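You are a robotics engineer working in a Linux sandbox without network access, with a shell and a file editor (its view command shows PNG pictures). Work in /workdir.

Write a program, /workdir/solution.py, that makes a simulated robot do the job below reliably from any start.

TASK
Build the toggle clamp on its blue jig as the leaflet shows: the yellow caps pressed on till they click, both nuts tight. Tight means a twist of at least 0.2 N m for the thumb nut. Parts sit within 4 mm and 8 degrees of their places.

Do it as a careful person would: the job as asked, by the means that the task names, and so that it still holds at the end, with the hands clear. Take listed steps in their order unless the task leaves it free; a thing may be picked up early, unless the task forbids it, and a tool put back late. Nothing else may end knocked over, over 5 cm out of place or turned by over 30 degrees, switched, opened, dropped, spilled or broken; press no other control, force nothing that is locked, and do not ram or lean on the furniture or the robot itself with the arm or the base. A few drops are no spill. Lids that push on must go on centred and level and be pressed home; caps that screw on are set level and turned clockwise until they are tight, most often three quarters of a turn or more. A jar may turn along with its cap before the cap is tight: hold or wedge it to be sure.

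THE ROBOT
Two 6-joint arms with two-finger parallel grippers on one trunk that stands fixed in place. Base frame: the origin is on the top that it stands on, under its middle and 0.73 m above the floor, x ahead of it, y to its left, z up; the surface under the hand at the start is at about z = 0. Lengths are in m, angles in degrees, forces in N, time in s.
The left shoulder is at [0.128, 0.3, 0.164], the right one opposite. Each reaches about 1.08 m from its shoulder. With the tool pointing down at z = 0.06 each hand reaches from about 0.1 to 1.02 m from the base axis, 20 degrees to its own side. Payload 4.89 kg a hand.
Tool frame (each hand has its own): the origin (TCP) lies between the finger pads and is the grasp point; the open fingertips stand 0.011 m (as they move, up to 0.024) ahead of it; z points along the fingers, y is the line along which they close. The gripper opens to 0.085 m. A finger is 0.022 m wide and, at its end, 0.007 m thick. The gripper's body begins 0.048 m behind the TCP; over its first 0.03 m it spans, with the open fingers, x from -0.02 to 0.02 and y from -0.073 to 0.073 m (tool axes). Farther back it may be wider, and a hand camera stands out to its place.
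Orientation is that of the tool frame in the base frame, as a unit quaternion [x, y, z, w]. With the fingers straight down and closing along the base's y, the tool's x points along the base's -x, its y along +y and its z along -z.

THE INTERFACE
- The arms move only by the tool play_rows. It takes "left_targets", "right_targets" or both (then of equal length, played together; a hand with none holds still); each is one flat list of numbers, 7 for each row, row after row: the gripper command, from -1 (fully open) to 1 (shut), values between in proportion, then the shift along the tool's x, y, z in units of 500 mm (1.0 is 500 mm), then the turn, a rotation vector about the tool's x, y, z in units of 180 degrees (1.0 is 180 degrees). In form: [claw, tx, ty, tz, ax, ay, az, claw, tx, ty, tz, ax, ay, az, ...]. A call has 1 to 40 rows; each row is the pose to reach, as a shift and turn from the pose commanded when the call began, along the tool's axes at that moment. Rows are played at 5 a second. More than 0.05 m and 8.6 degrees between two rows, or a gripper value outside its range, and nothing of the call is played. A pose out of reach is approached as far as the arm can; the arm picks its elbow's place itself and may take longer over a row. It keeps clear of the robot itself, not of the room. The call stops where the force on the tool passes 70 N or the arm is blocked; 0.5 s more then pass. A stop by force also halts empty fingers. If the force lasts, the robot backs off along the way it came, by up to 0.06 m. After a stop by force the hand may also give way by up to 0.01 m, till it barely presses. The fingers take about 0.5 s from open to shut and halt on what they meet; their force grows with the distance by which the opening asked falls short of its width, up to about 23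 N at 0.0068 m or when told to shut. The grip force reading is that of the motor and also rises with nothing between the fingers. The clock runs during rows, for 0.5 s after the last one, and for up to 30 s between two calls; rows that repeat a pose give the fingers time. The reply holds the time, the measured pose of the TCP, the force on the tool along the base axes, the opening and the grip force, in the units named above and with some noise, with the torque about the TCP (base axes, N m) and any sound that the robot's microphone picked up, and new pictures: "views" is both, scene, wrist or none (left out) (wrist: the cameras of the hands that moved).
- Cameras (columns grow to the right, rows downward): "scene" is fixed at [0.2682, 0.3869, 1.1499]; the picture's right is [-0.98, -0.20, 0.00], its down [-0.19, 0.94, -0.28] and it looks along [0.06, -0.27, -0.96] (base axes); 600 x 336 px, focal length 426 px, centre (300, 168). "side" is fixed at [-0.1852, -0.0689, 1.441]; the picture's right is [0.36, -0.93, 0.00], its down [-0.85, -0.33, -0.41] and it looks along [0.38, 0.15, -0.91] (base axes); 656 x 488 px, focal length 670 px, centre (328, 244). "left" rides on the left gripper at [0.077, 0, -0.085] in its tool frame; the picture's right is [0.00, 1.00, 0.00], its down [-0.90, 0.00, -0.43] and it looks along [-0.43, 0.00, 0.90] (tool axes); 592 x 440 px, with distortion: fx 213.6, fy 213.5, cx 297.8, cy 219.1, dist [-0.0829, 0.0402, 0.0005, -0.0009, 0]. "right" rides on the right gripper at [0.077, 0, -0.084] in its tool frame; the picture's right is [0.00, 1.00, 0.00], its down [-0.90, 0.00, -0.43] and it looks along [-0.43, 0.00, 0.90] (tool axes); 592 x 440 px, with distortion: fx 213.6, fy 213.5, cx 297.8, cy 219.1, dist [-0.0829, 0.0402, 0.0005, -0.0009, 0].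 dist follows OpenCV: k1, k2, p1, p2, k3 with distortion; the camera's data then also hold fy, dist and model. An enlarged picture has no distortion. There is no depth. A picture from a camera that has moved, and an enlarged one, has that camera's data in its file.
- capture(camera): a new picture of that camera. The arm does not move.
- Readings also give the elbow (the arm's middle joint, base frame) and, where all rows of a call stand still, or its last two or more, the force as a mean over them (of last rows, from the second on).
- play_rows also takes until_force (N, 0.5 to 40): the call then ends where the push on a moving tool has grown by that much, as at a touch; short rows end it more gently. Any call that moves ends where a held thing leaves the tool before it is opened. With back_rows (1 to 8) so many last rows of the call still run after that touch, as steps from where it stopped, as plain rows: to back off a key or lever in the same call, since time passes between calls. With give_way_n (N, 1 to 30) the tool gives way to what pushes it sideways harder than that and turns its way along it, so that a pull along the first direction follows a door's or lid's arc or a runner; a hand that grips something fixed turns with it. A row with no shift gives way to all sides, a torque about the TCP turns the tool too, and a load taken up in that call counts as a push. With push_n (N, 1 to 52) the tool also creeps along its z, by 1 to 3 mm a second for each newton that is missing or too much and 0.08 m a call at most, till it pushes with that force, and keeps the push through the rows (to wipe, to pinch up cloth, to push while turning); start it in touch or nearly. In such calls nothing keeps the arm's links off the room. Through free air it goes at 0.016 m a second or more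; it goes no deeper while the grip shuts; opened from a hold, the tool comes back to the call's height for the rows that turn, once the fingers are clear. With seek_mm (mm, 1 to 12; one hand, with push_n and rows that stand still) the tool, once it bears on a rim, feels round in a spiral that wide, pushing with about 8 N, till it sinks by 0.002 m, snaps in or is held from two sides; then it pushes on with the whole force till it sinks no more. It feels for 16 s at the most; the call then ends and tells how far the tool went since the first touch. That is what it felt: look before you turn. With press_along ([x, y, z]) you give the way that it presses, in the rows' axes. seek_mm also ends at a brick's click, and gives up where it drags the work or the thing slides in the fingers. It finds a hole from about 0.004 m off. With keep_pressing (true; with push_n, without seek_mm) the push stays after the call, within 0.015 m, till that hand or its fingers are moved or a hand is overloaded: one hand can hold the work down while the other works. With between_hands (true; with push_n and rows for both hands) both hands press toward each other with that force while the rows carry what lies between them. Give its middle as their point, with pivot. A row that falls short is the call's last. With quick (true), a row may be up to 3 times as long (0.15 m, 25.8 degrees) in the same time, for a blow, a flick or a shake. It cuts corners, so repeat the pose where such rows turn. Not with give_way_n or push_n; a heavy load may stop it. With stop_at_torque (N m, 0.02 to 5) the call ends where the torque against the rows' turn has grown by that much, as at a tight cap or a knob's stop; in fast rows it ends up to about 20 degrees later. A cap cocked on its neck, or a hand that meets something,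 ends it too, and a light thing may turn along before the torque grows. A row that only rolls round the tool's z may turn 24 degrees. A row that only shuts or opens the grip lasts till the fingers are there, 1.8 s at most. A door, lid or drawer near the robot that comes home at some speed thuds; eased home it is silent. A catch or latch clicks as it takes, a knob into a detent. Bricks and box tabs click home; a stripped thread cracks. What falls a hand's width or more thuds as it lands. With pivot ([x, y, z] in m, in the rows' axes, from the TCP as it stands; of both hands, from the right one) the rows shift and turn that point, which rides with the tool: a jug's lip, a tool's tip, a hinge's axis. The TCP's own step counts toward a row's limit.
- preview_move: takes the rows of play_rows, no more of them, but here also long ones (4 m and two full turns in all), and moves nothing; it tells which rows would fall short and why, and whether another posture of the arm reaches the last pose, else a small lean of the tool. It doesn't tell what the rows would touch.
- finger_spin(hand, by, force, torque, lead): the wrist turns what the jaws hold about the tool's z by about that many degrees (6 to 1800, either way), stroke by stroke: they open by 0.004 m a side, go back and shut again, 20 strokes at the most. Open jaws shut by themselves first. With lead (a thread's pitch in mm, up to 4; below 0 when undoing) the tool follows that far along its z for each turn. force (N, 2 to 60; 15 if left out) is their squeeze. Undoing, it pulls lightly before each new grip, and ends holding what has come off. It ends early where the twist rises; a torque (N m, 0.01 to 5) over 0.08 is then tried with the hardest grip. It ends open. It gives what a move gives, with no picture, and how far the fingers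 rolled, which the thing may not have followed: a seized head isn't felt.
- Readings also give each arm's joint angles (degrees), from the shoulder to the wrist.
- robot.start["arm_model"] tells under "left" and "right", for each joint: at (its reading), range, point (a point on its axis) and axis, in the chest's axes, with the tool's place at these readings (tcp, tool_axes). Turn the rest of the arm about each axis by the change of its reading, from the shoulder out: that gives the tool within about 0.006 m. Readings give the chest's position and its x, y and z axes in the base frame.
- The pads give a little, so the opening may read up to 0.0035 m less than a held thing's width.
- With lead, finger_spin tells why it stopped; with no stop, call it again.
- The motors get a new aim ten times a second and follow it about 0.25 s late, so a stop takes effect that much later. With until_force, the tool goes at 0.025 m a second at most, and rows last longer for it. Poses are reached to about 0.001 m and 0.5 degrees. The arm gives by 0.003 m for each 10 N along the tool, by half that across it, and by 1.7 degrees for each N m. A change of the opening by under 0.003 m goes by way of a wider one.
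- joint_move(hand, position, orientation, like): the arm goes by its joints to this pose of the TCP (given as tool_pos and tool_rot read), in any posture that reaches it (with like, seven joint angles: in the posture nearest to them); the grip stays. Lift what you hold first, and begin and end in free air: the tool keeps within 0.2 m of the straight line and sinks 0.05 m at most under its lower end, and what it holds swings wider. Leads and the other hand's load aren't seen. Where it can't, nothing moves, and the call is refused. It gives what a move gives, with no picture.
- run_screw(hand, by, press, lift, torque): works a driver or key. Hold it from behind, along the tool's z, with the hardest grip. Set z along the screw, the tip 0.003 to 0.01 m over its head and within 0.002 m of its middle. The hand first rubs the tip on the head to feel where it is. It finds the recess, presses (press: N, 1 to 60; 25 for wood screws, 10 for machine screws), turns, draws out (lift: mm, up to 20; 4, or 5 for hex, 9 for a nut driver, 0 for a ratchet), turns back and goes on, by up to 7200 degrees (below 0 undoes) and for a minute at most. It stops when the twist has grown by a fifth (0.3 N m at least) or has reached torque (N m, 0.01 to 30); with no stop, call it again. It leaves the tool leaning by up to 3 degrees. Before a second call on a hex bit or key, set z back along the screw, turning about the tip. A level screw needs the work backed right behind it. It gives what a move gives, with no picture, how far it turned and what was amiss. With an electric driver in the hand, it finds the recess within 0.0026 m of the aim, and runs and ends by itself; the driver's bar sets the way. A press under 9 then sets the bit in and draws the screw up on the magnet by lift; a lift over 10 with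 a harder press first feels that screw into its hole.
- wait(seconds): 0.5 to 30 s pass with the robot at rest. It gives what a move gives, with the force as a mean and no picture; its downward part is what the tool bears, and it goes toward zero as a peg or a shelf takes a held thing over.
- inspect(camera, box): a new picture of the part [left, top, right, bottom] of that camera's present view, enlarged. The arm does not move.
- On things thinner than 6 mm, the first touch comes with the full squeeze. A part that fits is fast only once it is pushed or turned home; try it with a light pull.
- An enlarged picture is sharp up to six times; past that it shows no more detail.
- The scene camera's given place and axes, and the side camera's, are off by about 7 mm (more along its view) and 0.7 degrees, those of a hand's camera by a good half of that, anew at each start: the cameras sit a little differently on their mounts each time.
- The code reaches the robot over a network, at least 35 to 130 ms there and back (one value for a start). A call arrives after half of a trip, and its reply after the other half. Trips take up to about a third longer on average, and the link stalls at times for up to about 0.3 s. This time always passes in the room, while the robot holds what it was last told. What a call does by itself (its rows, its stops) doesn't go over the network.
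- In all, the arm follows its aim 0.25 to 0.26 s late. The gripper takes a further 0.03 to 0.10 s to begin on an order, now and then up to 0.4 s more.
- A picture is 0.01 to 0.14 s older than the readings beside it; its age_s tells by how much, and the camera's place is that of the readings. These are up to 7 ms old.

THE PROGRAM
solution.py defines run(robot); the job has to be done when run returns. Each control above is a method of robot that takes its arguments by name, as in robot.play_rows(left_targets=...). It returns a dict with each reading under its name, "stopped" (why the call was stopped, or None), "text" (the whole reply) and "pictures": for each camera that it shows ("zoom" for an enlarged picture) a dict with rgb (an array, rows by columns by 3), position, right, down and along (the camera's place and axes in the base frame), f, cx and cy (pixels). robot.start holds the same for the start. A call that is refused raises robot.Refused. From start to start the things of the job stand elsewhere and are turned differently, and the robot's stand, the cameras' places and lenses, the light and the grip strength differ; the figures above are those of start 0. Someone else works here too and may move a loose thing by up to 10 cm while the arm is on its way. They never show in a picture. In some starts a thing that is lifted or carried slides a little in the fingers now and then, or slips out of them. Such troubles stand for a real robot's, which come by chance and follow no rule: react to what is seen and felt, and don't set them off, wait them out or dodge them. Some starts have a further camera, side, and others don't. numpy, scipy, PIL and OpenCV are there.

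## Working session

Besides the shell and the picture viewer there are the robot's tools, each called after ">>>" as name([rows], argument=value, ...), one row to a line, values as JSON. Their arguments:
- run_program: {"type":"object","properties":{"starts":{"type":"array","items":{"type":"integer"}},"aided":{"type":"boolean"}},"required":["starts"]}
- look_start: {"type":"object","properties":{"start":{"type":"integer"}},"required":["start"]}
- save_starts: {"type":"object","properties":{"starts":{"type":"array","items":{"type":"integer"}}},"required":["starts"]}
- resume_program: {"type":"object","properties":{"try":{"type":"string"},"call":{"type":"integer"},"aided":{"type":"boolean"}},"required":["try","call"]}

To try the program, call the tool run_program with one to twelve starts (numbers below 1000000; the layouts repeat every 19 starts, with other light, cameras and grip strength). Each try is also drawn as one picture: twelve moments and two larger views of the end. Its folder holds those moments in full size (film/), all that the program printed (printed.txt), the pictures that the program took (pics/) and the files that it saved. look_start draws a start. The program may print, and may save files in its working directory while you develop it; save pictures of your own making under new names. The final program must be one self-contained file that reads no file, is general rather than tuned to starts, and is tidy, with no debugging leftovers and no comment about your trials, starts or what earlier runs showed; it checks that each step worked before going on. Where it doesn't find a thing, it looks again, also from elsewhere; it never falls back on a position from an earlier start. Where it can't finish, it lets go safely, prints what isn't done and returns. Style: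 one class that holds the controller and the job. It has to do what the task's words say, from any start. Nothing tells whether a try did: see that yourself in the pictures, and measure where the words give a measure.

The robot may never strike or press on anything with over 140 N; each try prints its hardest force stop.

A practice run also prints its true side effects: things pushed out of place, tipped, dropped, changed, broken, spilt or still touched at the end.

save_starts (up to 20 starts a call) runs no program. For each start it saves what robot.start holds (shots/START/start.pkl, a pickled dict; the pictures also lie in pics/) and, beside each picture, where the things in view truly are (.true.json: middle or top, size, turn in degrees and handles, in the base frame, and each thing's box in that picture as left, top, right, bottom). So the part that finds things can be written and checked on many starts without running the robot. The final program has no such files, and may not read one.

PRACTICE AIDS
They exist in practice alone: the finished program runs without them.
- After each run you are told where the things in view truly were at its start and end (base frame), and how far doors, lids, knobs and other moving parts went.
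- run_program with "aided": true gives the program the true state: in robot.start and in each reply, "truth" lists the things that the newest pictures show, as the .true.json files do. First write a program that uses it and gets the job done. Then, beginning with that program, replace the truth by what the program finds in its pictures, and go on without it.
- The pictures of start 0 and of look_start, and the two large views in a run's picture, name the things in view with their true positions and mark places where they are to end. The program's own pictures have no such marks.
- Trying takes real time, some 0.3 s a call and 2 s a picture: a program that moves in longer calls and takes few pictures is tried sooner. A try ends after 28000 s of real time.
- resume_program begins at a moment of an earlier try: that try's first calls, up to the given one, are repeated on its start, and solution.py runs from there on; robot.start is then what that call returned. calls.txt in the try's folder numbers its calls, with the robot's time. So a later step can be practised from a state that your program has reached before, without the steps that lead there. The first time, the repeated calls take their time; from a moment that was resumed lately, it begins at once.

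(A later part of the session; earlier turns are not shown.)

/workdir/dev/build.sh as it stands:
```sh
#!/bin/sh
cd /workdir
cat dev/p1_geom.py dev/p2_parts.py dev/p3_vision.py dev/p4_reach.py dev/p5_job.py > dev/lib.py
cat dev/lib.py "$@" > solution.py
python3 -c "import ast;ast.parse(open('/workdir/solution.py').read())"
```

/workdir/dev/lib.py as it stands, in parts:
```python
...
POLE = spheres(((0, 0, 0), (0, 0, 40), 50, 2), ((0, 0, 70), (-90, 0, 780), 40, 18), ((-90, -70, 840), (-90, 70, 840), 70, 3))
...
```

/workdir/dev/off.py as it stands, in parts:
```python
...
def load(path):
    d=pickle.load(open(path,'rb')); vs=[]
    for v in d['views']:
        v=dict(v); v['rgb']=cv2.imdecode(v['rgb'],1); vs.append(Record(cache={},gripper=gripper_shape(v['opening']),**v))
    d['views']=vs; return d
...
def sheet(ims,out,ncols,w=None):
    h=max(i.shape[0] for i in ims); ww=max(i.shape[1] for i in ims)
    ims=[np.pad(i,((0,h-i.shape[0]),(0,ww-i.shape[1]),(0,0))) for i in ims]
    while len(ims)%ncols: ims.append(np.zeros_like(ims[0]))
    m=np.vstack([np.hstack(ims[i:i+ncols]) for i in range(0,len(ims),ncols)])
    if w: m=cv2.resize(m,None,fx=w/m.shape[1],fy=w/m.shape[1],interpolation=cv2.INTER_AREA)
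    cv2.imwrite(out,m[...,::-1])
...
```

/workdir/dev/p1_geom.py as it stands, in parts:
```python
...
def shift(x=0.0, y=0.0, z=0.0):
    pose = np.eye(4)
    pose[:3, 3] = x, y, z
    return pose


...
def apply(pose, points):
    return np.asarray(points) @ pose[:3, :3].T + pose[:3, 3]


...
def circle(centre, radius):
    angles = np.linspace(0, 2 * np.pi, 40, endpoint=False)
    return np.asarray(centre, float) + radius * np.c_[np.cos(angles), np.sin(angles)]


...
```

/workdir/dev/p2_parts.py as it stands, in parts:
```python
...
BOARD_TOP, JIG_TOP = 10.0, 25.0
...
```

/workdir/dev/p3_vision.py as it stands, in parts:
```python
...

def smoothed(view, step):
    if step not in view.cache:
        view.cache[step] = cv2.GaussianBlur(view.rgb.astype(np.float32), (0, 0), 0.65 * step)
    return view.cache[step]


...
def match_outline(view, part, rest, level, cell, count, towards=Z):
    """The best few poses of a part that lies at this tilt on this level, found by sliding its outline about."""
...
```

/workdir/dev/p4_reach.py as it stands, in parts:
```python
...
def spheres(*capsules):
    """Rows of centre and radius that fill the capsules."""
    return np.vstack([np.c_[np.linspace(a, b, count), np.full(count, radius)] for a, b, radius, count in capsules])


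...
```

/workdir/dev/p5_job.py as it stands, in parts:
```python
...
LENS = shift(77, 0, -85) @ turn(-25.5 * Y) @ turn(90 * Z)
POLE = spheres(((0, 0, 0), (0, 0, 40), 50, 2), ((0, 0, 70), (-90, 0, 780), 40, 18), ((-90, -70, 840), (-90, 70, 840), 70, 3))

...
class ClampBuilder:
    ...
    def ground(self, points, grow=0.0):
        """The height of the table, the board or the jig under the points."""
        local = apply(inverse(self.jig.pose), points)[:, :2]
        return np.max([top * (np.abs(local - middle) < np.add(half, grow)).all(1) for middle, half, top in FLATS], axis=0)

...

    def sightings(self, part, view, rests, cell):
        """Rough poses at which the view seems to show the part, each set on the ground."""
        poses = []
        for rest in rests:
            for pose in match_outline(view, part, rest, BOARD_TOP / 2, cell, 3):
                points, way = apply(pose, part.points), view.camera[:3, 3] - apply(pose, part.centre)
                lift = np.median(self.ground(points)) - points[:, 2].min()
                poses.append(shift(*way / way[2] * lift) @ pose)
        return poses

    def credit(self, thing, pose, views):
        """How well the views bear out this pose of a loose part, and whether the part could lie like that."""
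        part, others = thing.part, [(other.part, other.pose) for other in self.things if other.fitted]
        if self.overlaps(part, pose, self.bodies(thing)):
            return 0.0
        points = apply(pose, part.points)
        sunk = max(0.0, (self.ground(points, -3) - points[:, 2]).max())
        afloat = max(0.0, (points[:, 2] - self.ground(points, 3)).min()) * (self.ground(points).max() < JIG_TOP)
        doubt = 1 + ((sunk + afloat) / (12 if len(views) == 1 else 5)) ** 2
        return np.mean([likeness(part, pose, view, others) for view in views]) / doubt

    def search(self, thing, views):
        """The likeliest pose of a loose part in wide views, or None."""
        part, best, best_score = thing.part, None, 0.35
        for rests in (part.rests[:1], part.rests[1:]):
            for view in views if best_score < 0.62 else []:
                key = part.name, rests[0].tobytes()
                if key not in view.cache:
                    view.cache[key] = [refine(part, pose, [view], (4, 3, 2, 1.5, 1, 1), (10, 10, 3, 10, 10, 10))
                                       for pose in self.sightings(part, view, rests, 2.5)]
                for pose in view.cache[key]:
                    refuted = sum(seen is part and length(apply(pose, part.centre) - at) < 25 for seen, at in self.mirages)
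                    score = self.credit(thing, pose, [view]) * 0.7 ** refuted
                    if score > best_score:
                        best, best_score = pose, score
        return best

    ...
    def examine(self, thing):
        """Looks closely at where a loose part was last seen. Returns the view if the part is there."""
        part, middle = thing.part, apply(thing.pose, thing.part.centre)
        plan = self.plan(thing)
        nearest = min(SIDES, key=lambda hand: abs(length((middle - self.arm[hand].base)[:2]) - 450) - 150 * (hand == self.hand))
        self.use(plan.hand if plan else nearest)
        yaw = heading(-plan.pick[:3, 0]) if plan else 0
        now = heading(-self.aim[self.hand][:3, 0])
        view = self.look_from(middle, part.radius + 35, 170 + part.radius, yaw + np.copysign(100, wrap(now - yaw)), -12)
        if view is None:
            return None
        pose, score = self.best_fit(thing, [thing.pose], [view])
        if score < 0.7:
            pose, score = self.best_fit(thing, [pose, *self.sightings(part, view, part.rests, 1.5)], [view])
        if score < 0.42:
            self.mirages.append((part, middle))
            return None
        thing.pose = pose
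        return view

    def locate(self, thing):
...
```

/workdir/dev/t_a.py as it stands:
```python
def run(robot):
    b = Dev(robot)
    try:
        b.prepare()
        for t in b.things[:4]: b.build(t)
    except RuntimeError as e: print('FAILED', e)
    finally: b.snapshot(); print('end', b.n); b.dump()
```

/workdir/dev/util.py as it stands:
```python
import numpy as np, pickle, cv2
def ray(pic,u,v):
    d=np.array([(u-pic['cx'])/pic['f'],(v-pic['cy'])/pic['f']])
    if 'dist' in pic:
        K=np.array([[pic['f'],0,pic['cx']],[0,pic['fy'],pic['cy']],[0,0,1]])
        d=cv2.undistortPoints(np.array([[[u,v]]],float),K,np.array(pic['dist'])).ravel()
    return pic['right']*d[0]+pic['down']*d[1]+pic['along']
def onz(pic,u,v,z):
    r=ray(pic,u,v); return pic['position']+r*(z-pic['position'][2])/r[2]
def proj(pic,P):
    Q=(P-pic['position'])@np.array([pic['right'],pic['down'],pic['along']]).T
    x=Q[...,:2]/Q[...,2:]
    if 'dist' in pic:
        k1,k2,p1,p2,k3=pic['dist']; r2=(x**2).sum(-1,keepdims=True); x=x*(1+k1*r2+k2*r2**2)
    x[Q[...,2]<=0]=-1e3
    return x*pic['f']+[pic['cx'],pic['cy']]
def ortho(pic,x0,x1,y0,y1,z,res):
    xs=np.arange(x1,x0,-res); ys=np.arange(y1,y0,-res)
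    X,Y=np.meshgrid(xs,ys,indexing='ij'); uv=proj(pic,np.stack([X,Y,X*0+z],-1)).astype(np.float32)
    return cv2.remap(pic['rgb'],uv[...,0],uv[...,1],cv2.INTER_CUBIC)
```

```bash
cd /workdir/dev; python3 - <<'E'
from off import *
from util import proj
ims=[]
for s,c in ((6,'scene'),(10,'scene'),(5,'side'),(3,'side')):
    st=pickle.load(open(f'../shots/{s}/start.pkl','rb')); pic=st['pictures'][c]; im=cv2.resize(pic['rgb'],None,fx=1.5,fy=1.5,interpolation=cv2.INTER_CUBIC)
    for p in POLE:
        q=proj(pic,p[None,:3]/1000)[0]*1.5; dist=(p[:3]/1000-pic['position'])@pic['along']
        if dist>0.05: cv2.circle(im,tuple(q.astype(int)),int(p[3]/1000/dist*pic['f']*1.5),(255,0,255),1)
    ims.append(im)
sheet(ims,'../tmp/a.png',2,1600)
E
```

```text
(no output)
```

View /workdir/tmp/a.png

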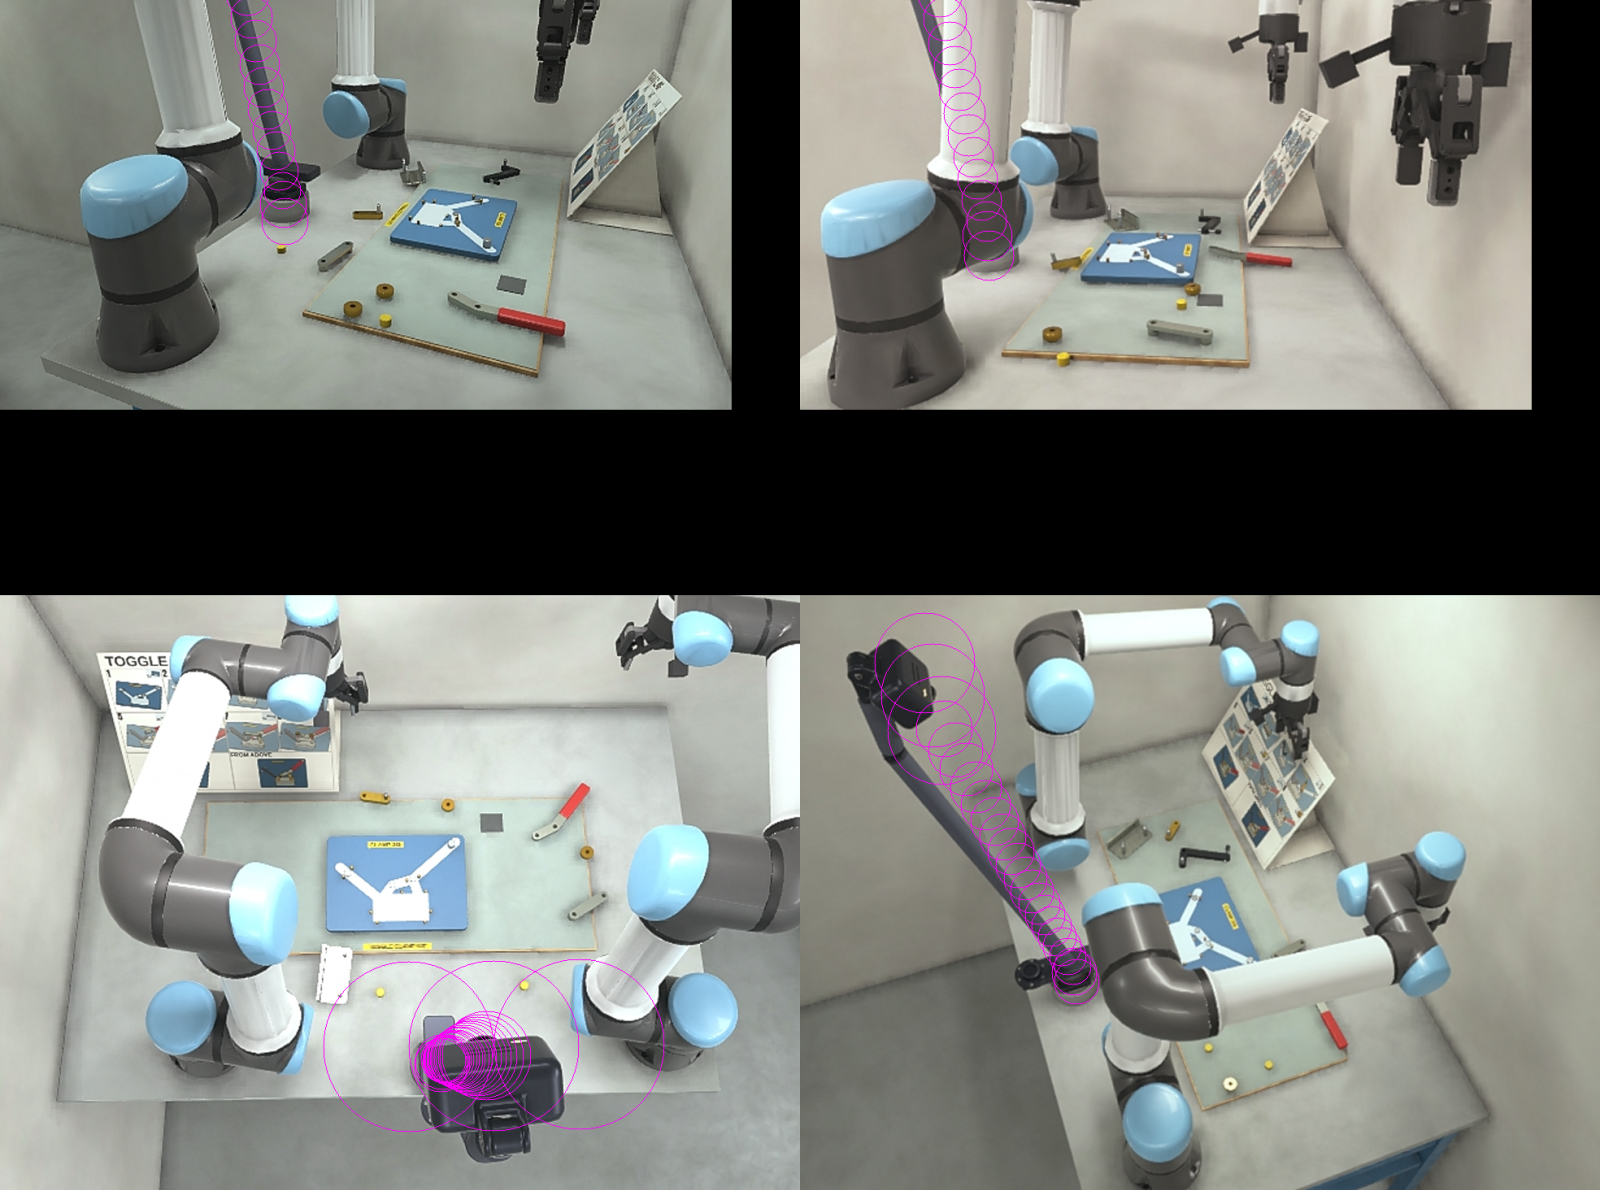

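```bash
cd /workdir/dev; python3 - <<'E'
from off import *
from util import proj
ims=[]
P=spheres(((0, 0, 10), (0, 0, 50), 50, 2), ((-15, 0, 90), (-170, 0, 740), 28, 22), ((-130, -40, 850), (-130, 40, 850), 65, 2), ((-20,45,85),(40,45,85),30,3))
for s,c in ((6,'scene'),(2,'scene'),(5,'side'),(3,'side'),(7,'scene'),(9,'side')):
    st=pickle.load(open(f'../shots/{s}/start.pkl','rb')); pic=st['pictures'][c]; im=cv2.resize(pic['rgb'],None,fx=1.5,fy=1.5,interpolation=cv2.INTER_CUBIC)
    for p in P:
        q=proj(pic,p[None,:3]/1000)[0]*1.5; dist=(p[:3]/1000-pic['position'])@pic['along']
        if dist>0.05: cv2.circle(im,tuple(q.astype(int)),int(p[3]/1000/dist*pic['f']*1.5),(255,0,255),1)
    ims.append(im[:700,:600] if c=='side' else im[:,:600])
sheet(ims,'../tmp/a.png',3,1500)
E
```

```text
(no output)
```

View /workdir/tmp/a.png

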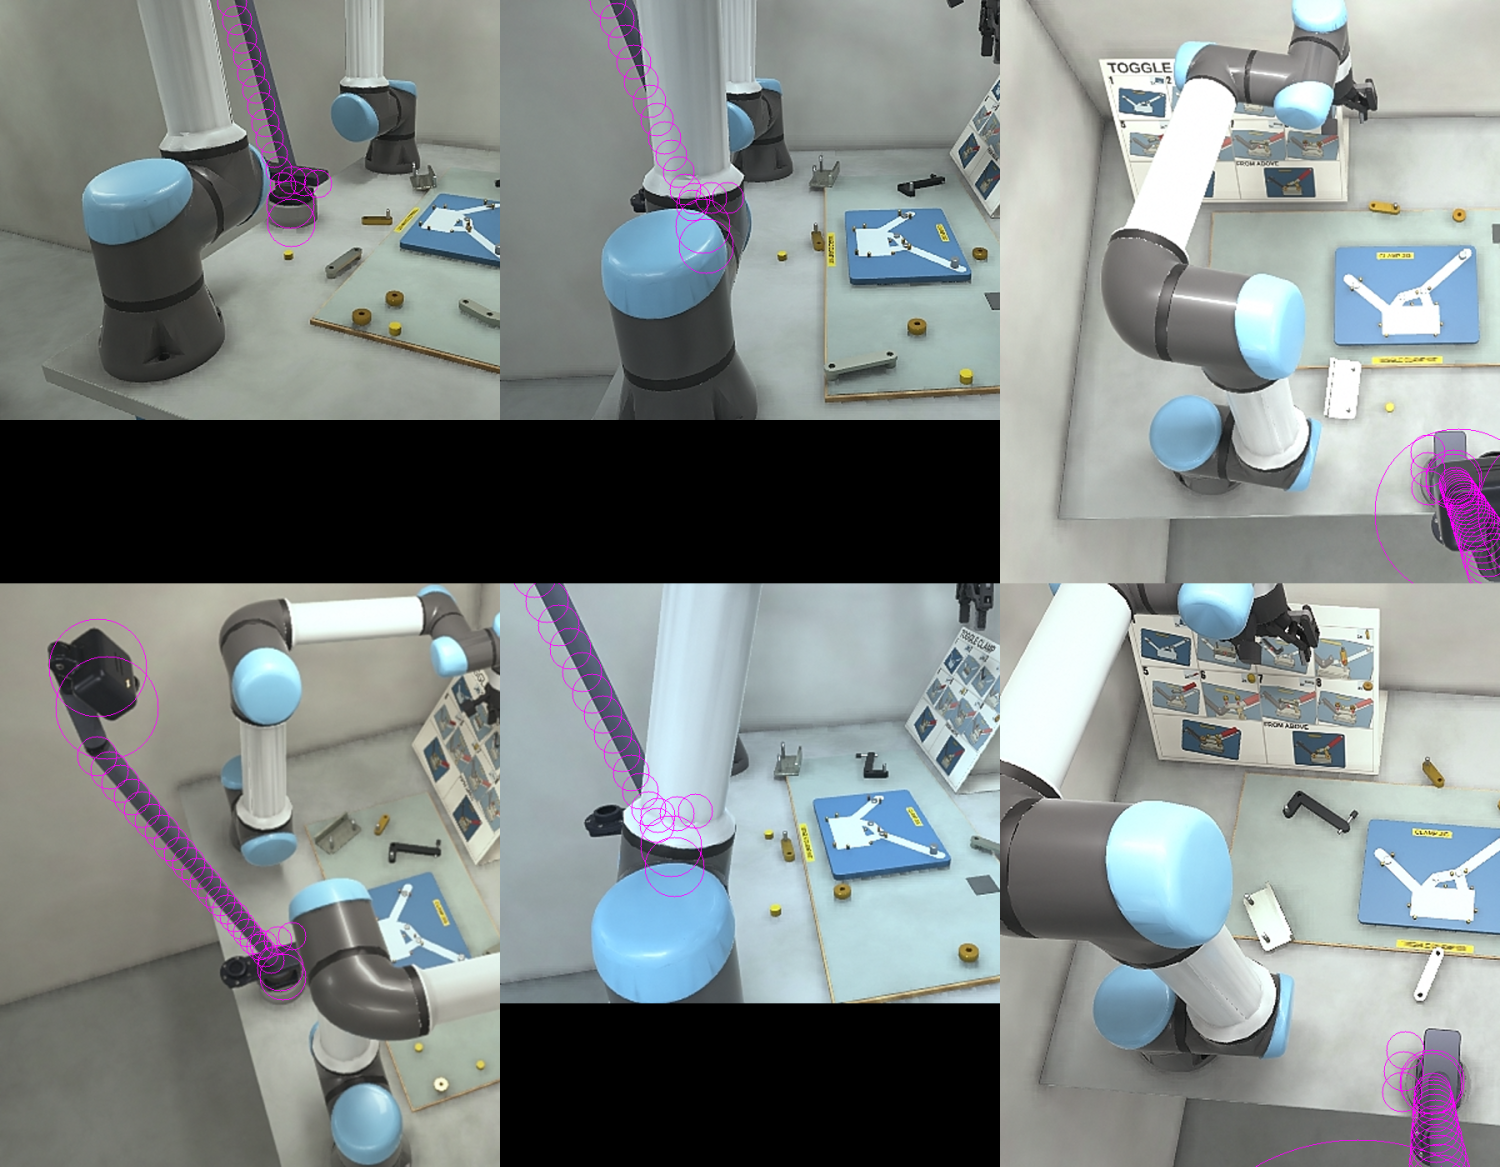

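```bash
cd /workdir; python3 - <<'E'
s=open('dev/p5_job.py').read()
s=s.replace("POLE = spheres(((0, 0, 0), (0, 0, 40), 50, 2), ((0, 0, 70), (-90, 0, 780), 40, 18), ((-90, -70, 840), (-90, 70, 840), 70, 3))",
"""POLE = spheres(((0, 0, 10), (0, 0, 50), 50, 2), ((-20, 0, 100), (48, 0, 100), 32, 3), ((-8, 0, 90), (-170, 0, 740), 28, 22),
               ((-130, -40, 850), (-130, 40, 850), 65, 2))""")
s=s.replace('''    def sightings(self, part, view, rests, cell):
        """Rough poses at which the view seems to show the part, each set on the ground."""
        poses = []
        for rest in rests:
            for pose in match_outline(view, part, rest, BOARD_TOP / 2, cell, 3):
                points, way = apply(pose, part.points), view.camera[:3, 3] - apply(pose, part.centre)
                lift = np.median(self.ground(points)) - points[:, 2].min()
                poses.append(shift(*way / way[2] * lift) @ pose)
        return poses
''','''    def sightings(self, part, view, rests, cell):
        """Rough poses at which the view seems to show the part, each set on the ground."""
        poses = [pose for rest in rests for pose in match_outline(view, part, rest, BOARD_TOP / 2, cell, 3)]
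        clouds = [apply(pose, part.points) for pose in poses]
        return [toward_camera(view, part, pose, np.median(self.ground(points)) - points[:, 2].min())
                for pose, points in zip(poses, clouds)]

    def misfit(self, part, pose):
        """How far a part would have to rise (or sink, below zero) to lie on the ground. On the jig it may lie higher."""
        points = apply(pose, part.points)
        sunk, afloat = (self.ground(points, -3) - points[:, 2]).max(), (points[:, 2] - self.ground(points, 3)).min()
        return max(0.0, sunk) - max(0.0, afloat) * (self.ground(points).max() < JIG_TOP)
''')
s=s.replace('''        points = apply(pose, part.points)
        sunk = max(0.0, (self.ground(points, -3) - points[:, 2]).max())
        afloat = max(0.0, (points[:, 2] - self.ground(points, 3)).min()) * (self.ground(points).max() < JIG_TOP)
        doubt = 1 + ((sunk + afloat) / (12 if len(views) == 1 else 5)) ** 2
''','''        doubt = 1 + (self.misfit(part, pose) / (12 if len(views) == 1 else 5)) ** 2
''')
s=s.replace('''                        best, best_score = pose, score
''','''                        best, best_score = toward_camera(view, part, pose, self.misfit(part, pose)), score
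''')
s=s.replace('''        thing.pose = pose
        return view
''','''        thing.pose = toward_camera(view, part, pose, self.misfit(part, pose))
        return view
''')
open('dev/p5_job.py','w').write(s)
s=open('dev/p3_vision.py').read()
s=s.replace('''def smoothed(''','''def toward_camera(view, part, pose, rise):
    """The pose moved along the line of sight, so that it rises by that much."""
    way = view.camera[:3, 3] - apply(pose, part.centre)
    return shift(*way / way[2] * rise) @ pose


def smoothed(''')
open('dev/p3_vision.py','w').write(s)
E
dev/build.sh dev/t_dev.py dev/t_a.py
```

```text
(no output)
```

>>> run_program(starts=[1])

```text
start 1: the program ran to its end; ended at 235 s after 103 calls; force stops 0; side effects: none; picture: runs/010_start1/film.png
truly, at the start (base frame, m): clamp foot middle [0.179, 0.134, 0.028], turned -60.0 degrees; clamp arm middle [0.321, 0.387, 0.025], turned -128.0 degrees; short link middle [0.303, 0.26, 0.025], turned -148.0 degrees; clamp handle middle [0.533, -0.25, 0.017], turned -95.0 degrees; cover strap middle [0.393, -0.18, 0.018], turned -90.0 degrees; pivot cap middle [0.437, -0.203, 0.016], turned -7.0 degrees; pivot cap middle [0.48, 0.035, 0.016], turned -38.0 degrees; thumb nut middle [0.501, -0.094, 0.018], turned -91.0 degrees; thumb nut middle [0.331, -0.32, 0.009], turned -109.0 degrees; toggle clamp leaflet middle [0.648, 0.398, 0.133], turned -90.0 degrees; clamp jig middle [0.35, 0.07, 0.025], turned -90.0 degrees; toggle clamp kit board middle [0.373, 0.07, 0.006], turned -90.0 degrees
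truly, at the end (base frame, m): clamp foot middle [0.298, 0.063, 0.047], turned -90.0 degrees; clamp arm middle [0.349, 0.137, 0.045], turned -90.0 degrees; short link middle [0.334, 0.032, 0.045], turned -90.0 degrees; clamp handle middle [0.386, 0.016, 0.047], turned -91.0 degrees; cover strap middle [0.393, -0.18, 0.018], turned -90.0 degrees; pivot cap middle [0.437, -0.203, 0.016], turned -7.0 degrees; pivot cap middle [0.48, 0.035, 0.016], turned -38.0 degrees; thumb nut middle [0.501, -0.094, 0.018], turned -91.0 degrees; thumb nut middle [0.331, -0.32, 0.009], turned -109.0 degrees; clamp jig middle [0.35, 0.07, 0.025], turned -90.0 degrees; toggle clamp kit board middle [0.373, 0.07, 0.006], turned -90.0 degrees
```

```bash
cd /workdir; cat $(ls -d runs/*/ | tail -1)log.txt
```

```text
stock foot [179.5 134.1  28.3] y-60.2 t6.7; arm [321.9 386.6  26. ] y-127.8 t0.8; link [303.  260.8  27.2] y-146.4 t3.6; handle [ 533.2 -249.    15.4] y-95.2 t0.4; left cap [ 437.2 -202.5   16.5] y0.1 t2.1; right cap [480.2  35.4  16.3] y-0.3 t0.1; strap [ 393.7 -180.    19.3] y90.2 t5.5; left nut [501.4 -93.7  17.9] y-0.3 t7.0; right nut [ 330.9 -320.     9.4] y-13.1 t21.5
[39] t=72.0 real=105 == foot
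   [41] fit v15 examine foot 1 [179.1 134.3  27.8] y-60.0 t6.5 0.76 [0.76]
   [43] fit v16 pick foot 1 [179.4 134.4  28.5] y-60.3 t6.5 0.66 [0.7  0.62]
   [46] grasp foot left cost 2.3 yaw -60 lean 7 w 6.0 True
   [48] load v17 True 0.78 [ 0.04 -0.23  0.33] [ 0.23 -0.65 -0.1 ] w 6.0
foot short 0.07 [-0.2  0.9  1.7] [-0.18 -0.13] None
  verify 0.85 1.51 [ 0.41 -0.17 -1.35] [-0.02 -0.33  0.07]
   [54] verified v18 foot True
[54] t=129.4 real=157 == arm
   [56] fit v19 examine arm 1 [321.7 387.   24.9] y-127.9 t0.2 0.62 [0.62]
   [56] fit v19 examine arm 7 [321.7 387.   24.9] y-127.9 t0.2 0.62 [0.62]
   [58] fit v20 pick arm 1 [321.7 387.2  25.1] y-127.9 t0.3 0.61 [0.6  0.63]
   [61] grasp arm left cost 0.2 yaw 11 lean 0 w 18.1 True
   [63] load v21 True 0.82 [-0.27 -0.09  4.98] [-0.48  2.16 -0.11] w 18.1
arm short -0.49 [-0.8  0.1  2.2] [ 0.2 -0.3] None
  verify 0.7 0.67 [ 0.16  0.21 -0.59] [ 0.08  0.1  -0.05]
   [70] verified v22 arm True
[70] t=165.6 real=204 == link
   [72] fit v23 examine link 1 [302.8 260.   25. ] y-147.6 t0.3 0.81 [0.82]
   [74] fit v24 pick link 1 [302.6 259.8  25.5] y-147.6 t0.5 0.80 [0.75 0.85]
   [77] grasp link left cost 6.3 yaw -40 lean 1 w 17.9 True
   [79] load v25 True 0.80 [-0.29 -0.08  1.07] [ 0.19 -0.43  0.06] w 17.9
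link short -0.71 [-0.6 -0.4  3.4] [-0.33  0.12] None
  verify 0.87 0.97 [ 0.   -0.45  0.39] [-0.27 -0.04 -0.29]
   [86] verified v26 link True
[86] t=197.9 real=245 == handle
   [89] fit v27 examine handle 1 [ 532.6 -248.2   16. ] y-95.2 t1.6 0.68 [0.68]
   [89] fit v27 examine handle 10 [ 532.6 -248.2   16. ] y-95.2 t1.5 0.68 [0.68]
   [92] fit v28 pick handle 1 [ 532.4 -248.5   17.1] y-95.1 t1.3 0.65 [0.66 0.78]
   [95] grasp handle left cost 0.2 yaw -53 lean 1 w 22.1 True
   [97] load v29 True 0.64 [-0.06 -0.09  0.21] [-0.66  0.43  0.03] w 22.1
handle short 0.14 [-0.4  0.9  1.5] [-0.26  0.67] None
  verify 0.81 1.6 [-0.79 -0.28  1.16] [0.8  1.05 0.09]
   [103] verified v30 handle True
end 103
```

```bash
cd /workdir; ls; ls dev; wc -l dev/*.py; cat dev/build.sh
```

```text
dev
pics
runs
shots
solution.py
start0
tmp
tools_montage.py
base.py
build.sh
lib.py
m_jig.py
m_jig2.py
m_parts.py
measure.py
mont.py
msh.py
o_cal.py
o_det.py
o_det2.py
o_fix.py
o_plan.py
off.py
p1_geom.py
p2_parts.py
p3_vision.py
p4_reach.py
p5_job.py
t_a.py
t_dev.py
t_survey.py
util.py
    66 dev/base.py
  1239 dev/lib.py
    31 dev/m_jig.py
    15 dev/m_jig2.py
    51 dev/m_parts.py
    78 dev/measure.py
    10 dev/mont.py
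    19 dev/msh.py
    29 dev/o_cal.py
    30 dev/o_det.py
    36 dev/o_det2.py
    15 dev/o_fix.py
     8 dev/o_plan.py
    32 dev/off.py
   192 dev/p1_geom.py
   147 dev/p2_parts.py
   259 dev/p3_vision.py
   125 dev/p4_reach.py
   516 dev/p5_job.py
     7 dev/t_a.py
    59 dev/t_dev.py
    33 dev/t_survey.py
    20 dev/util.py
  3017 total
#!/bin/sh
cd /workdir
cat dev/p1_geom.py dev/p2_parts.py dev/p3_vision.py dev/p4_reach.py dev/p5_job.py > dev/lib.py
cat dev/lib.py "$@" > solution.py
python3 -c "import ast;ast.parse(open('/workdir/solution.py').read())"
```

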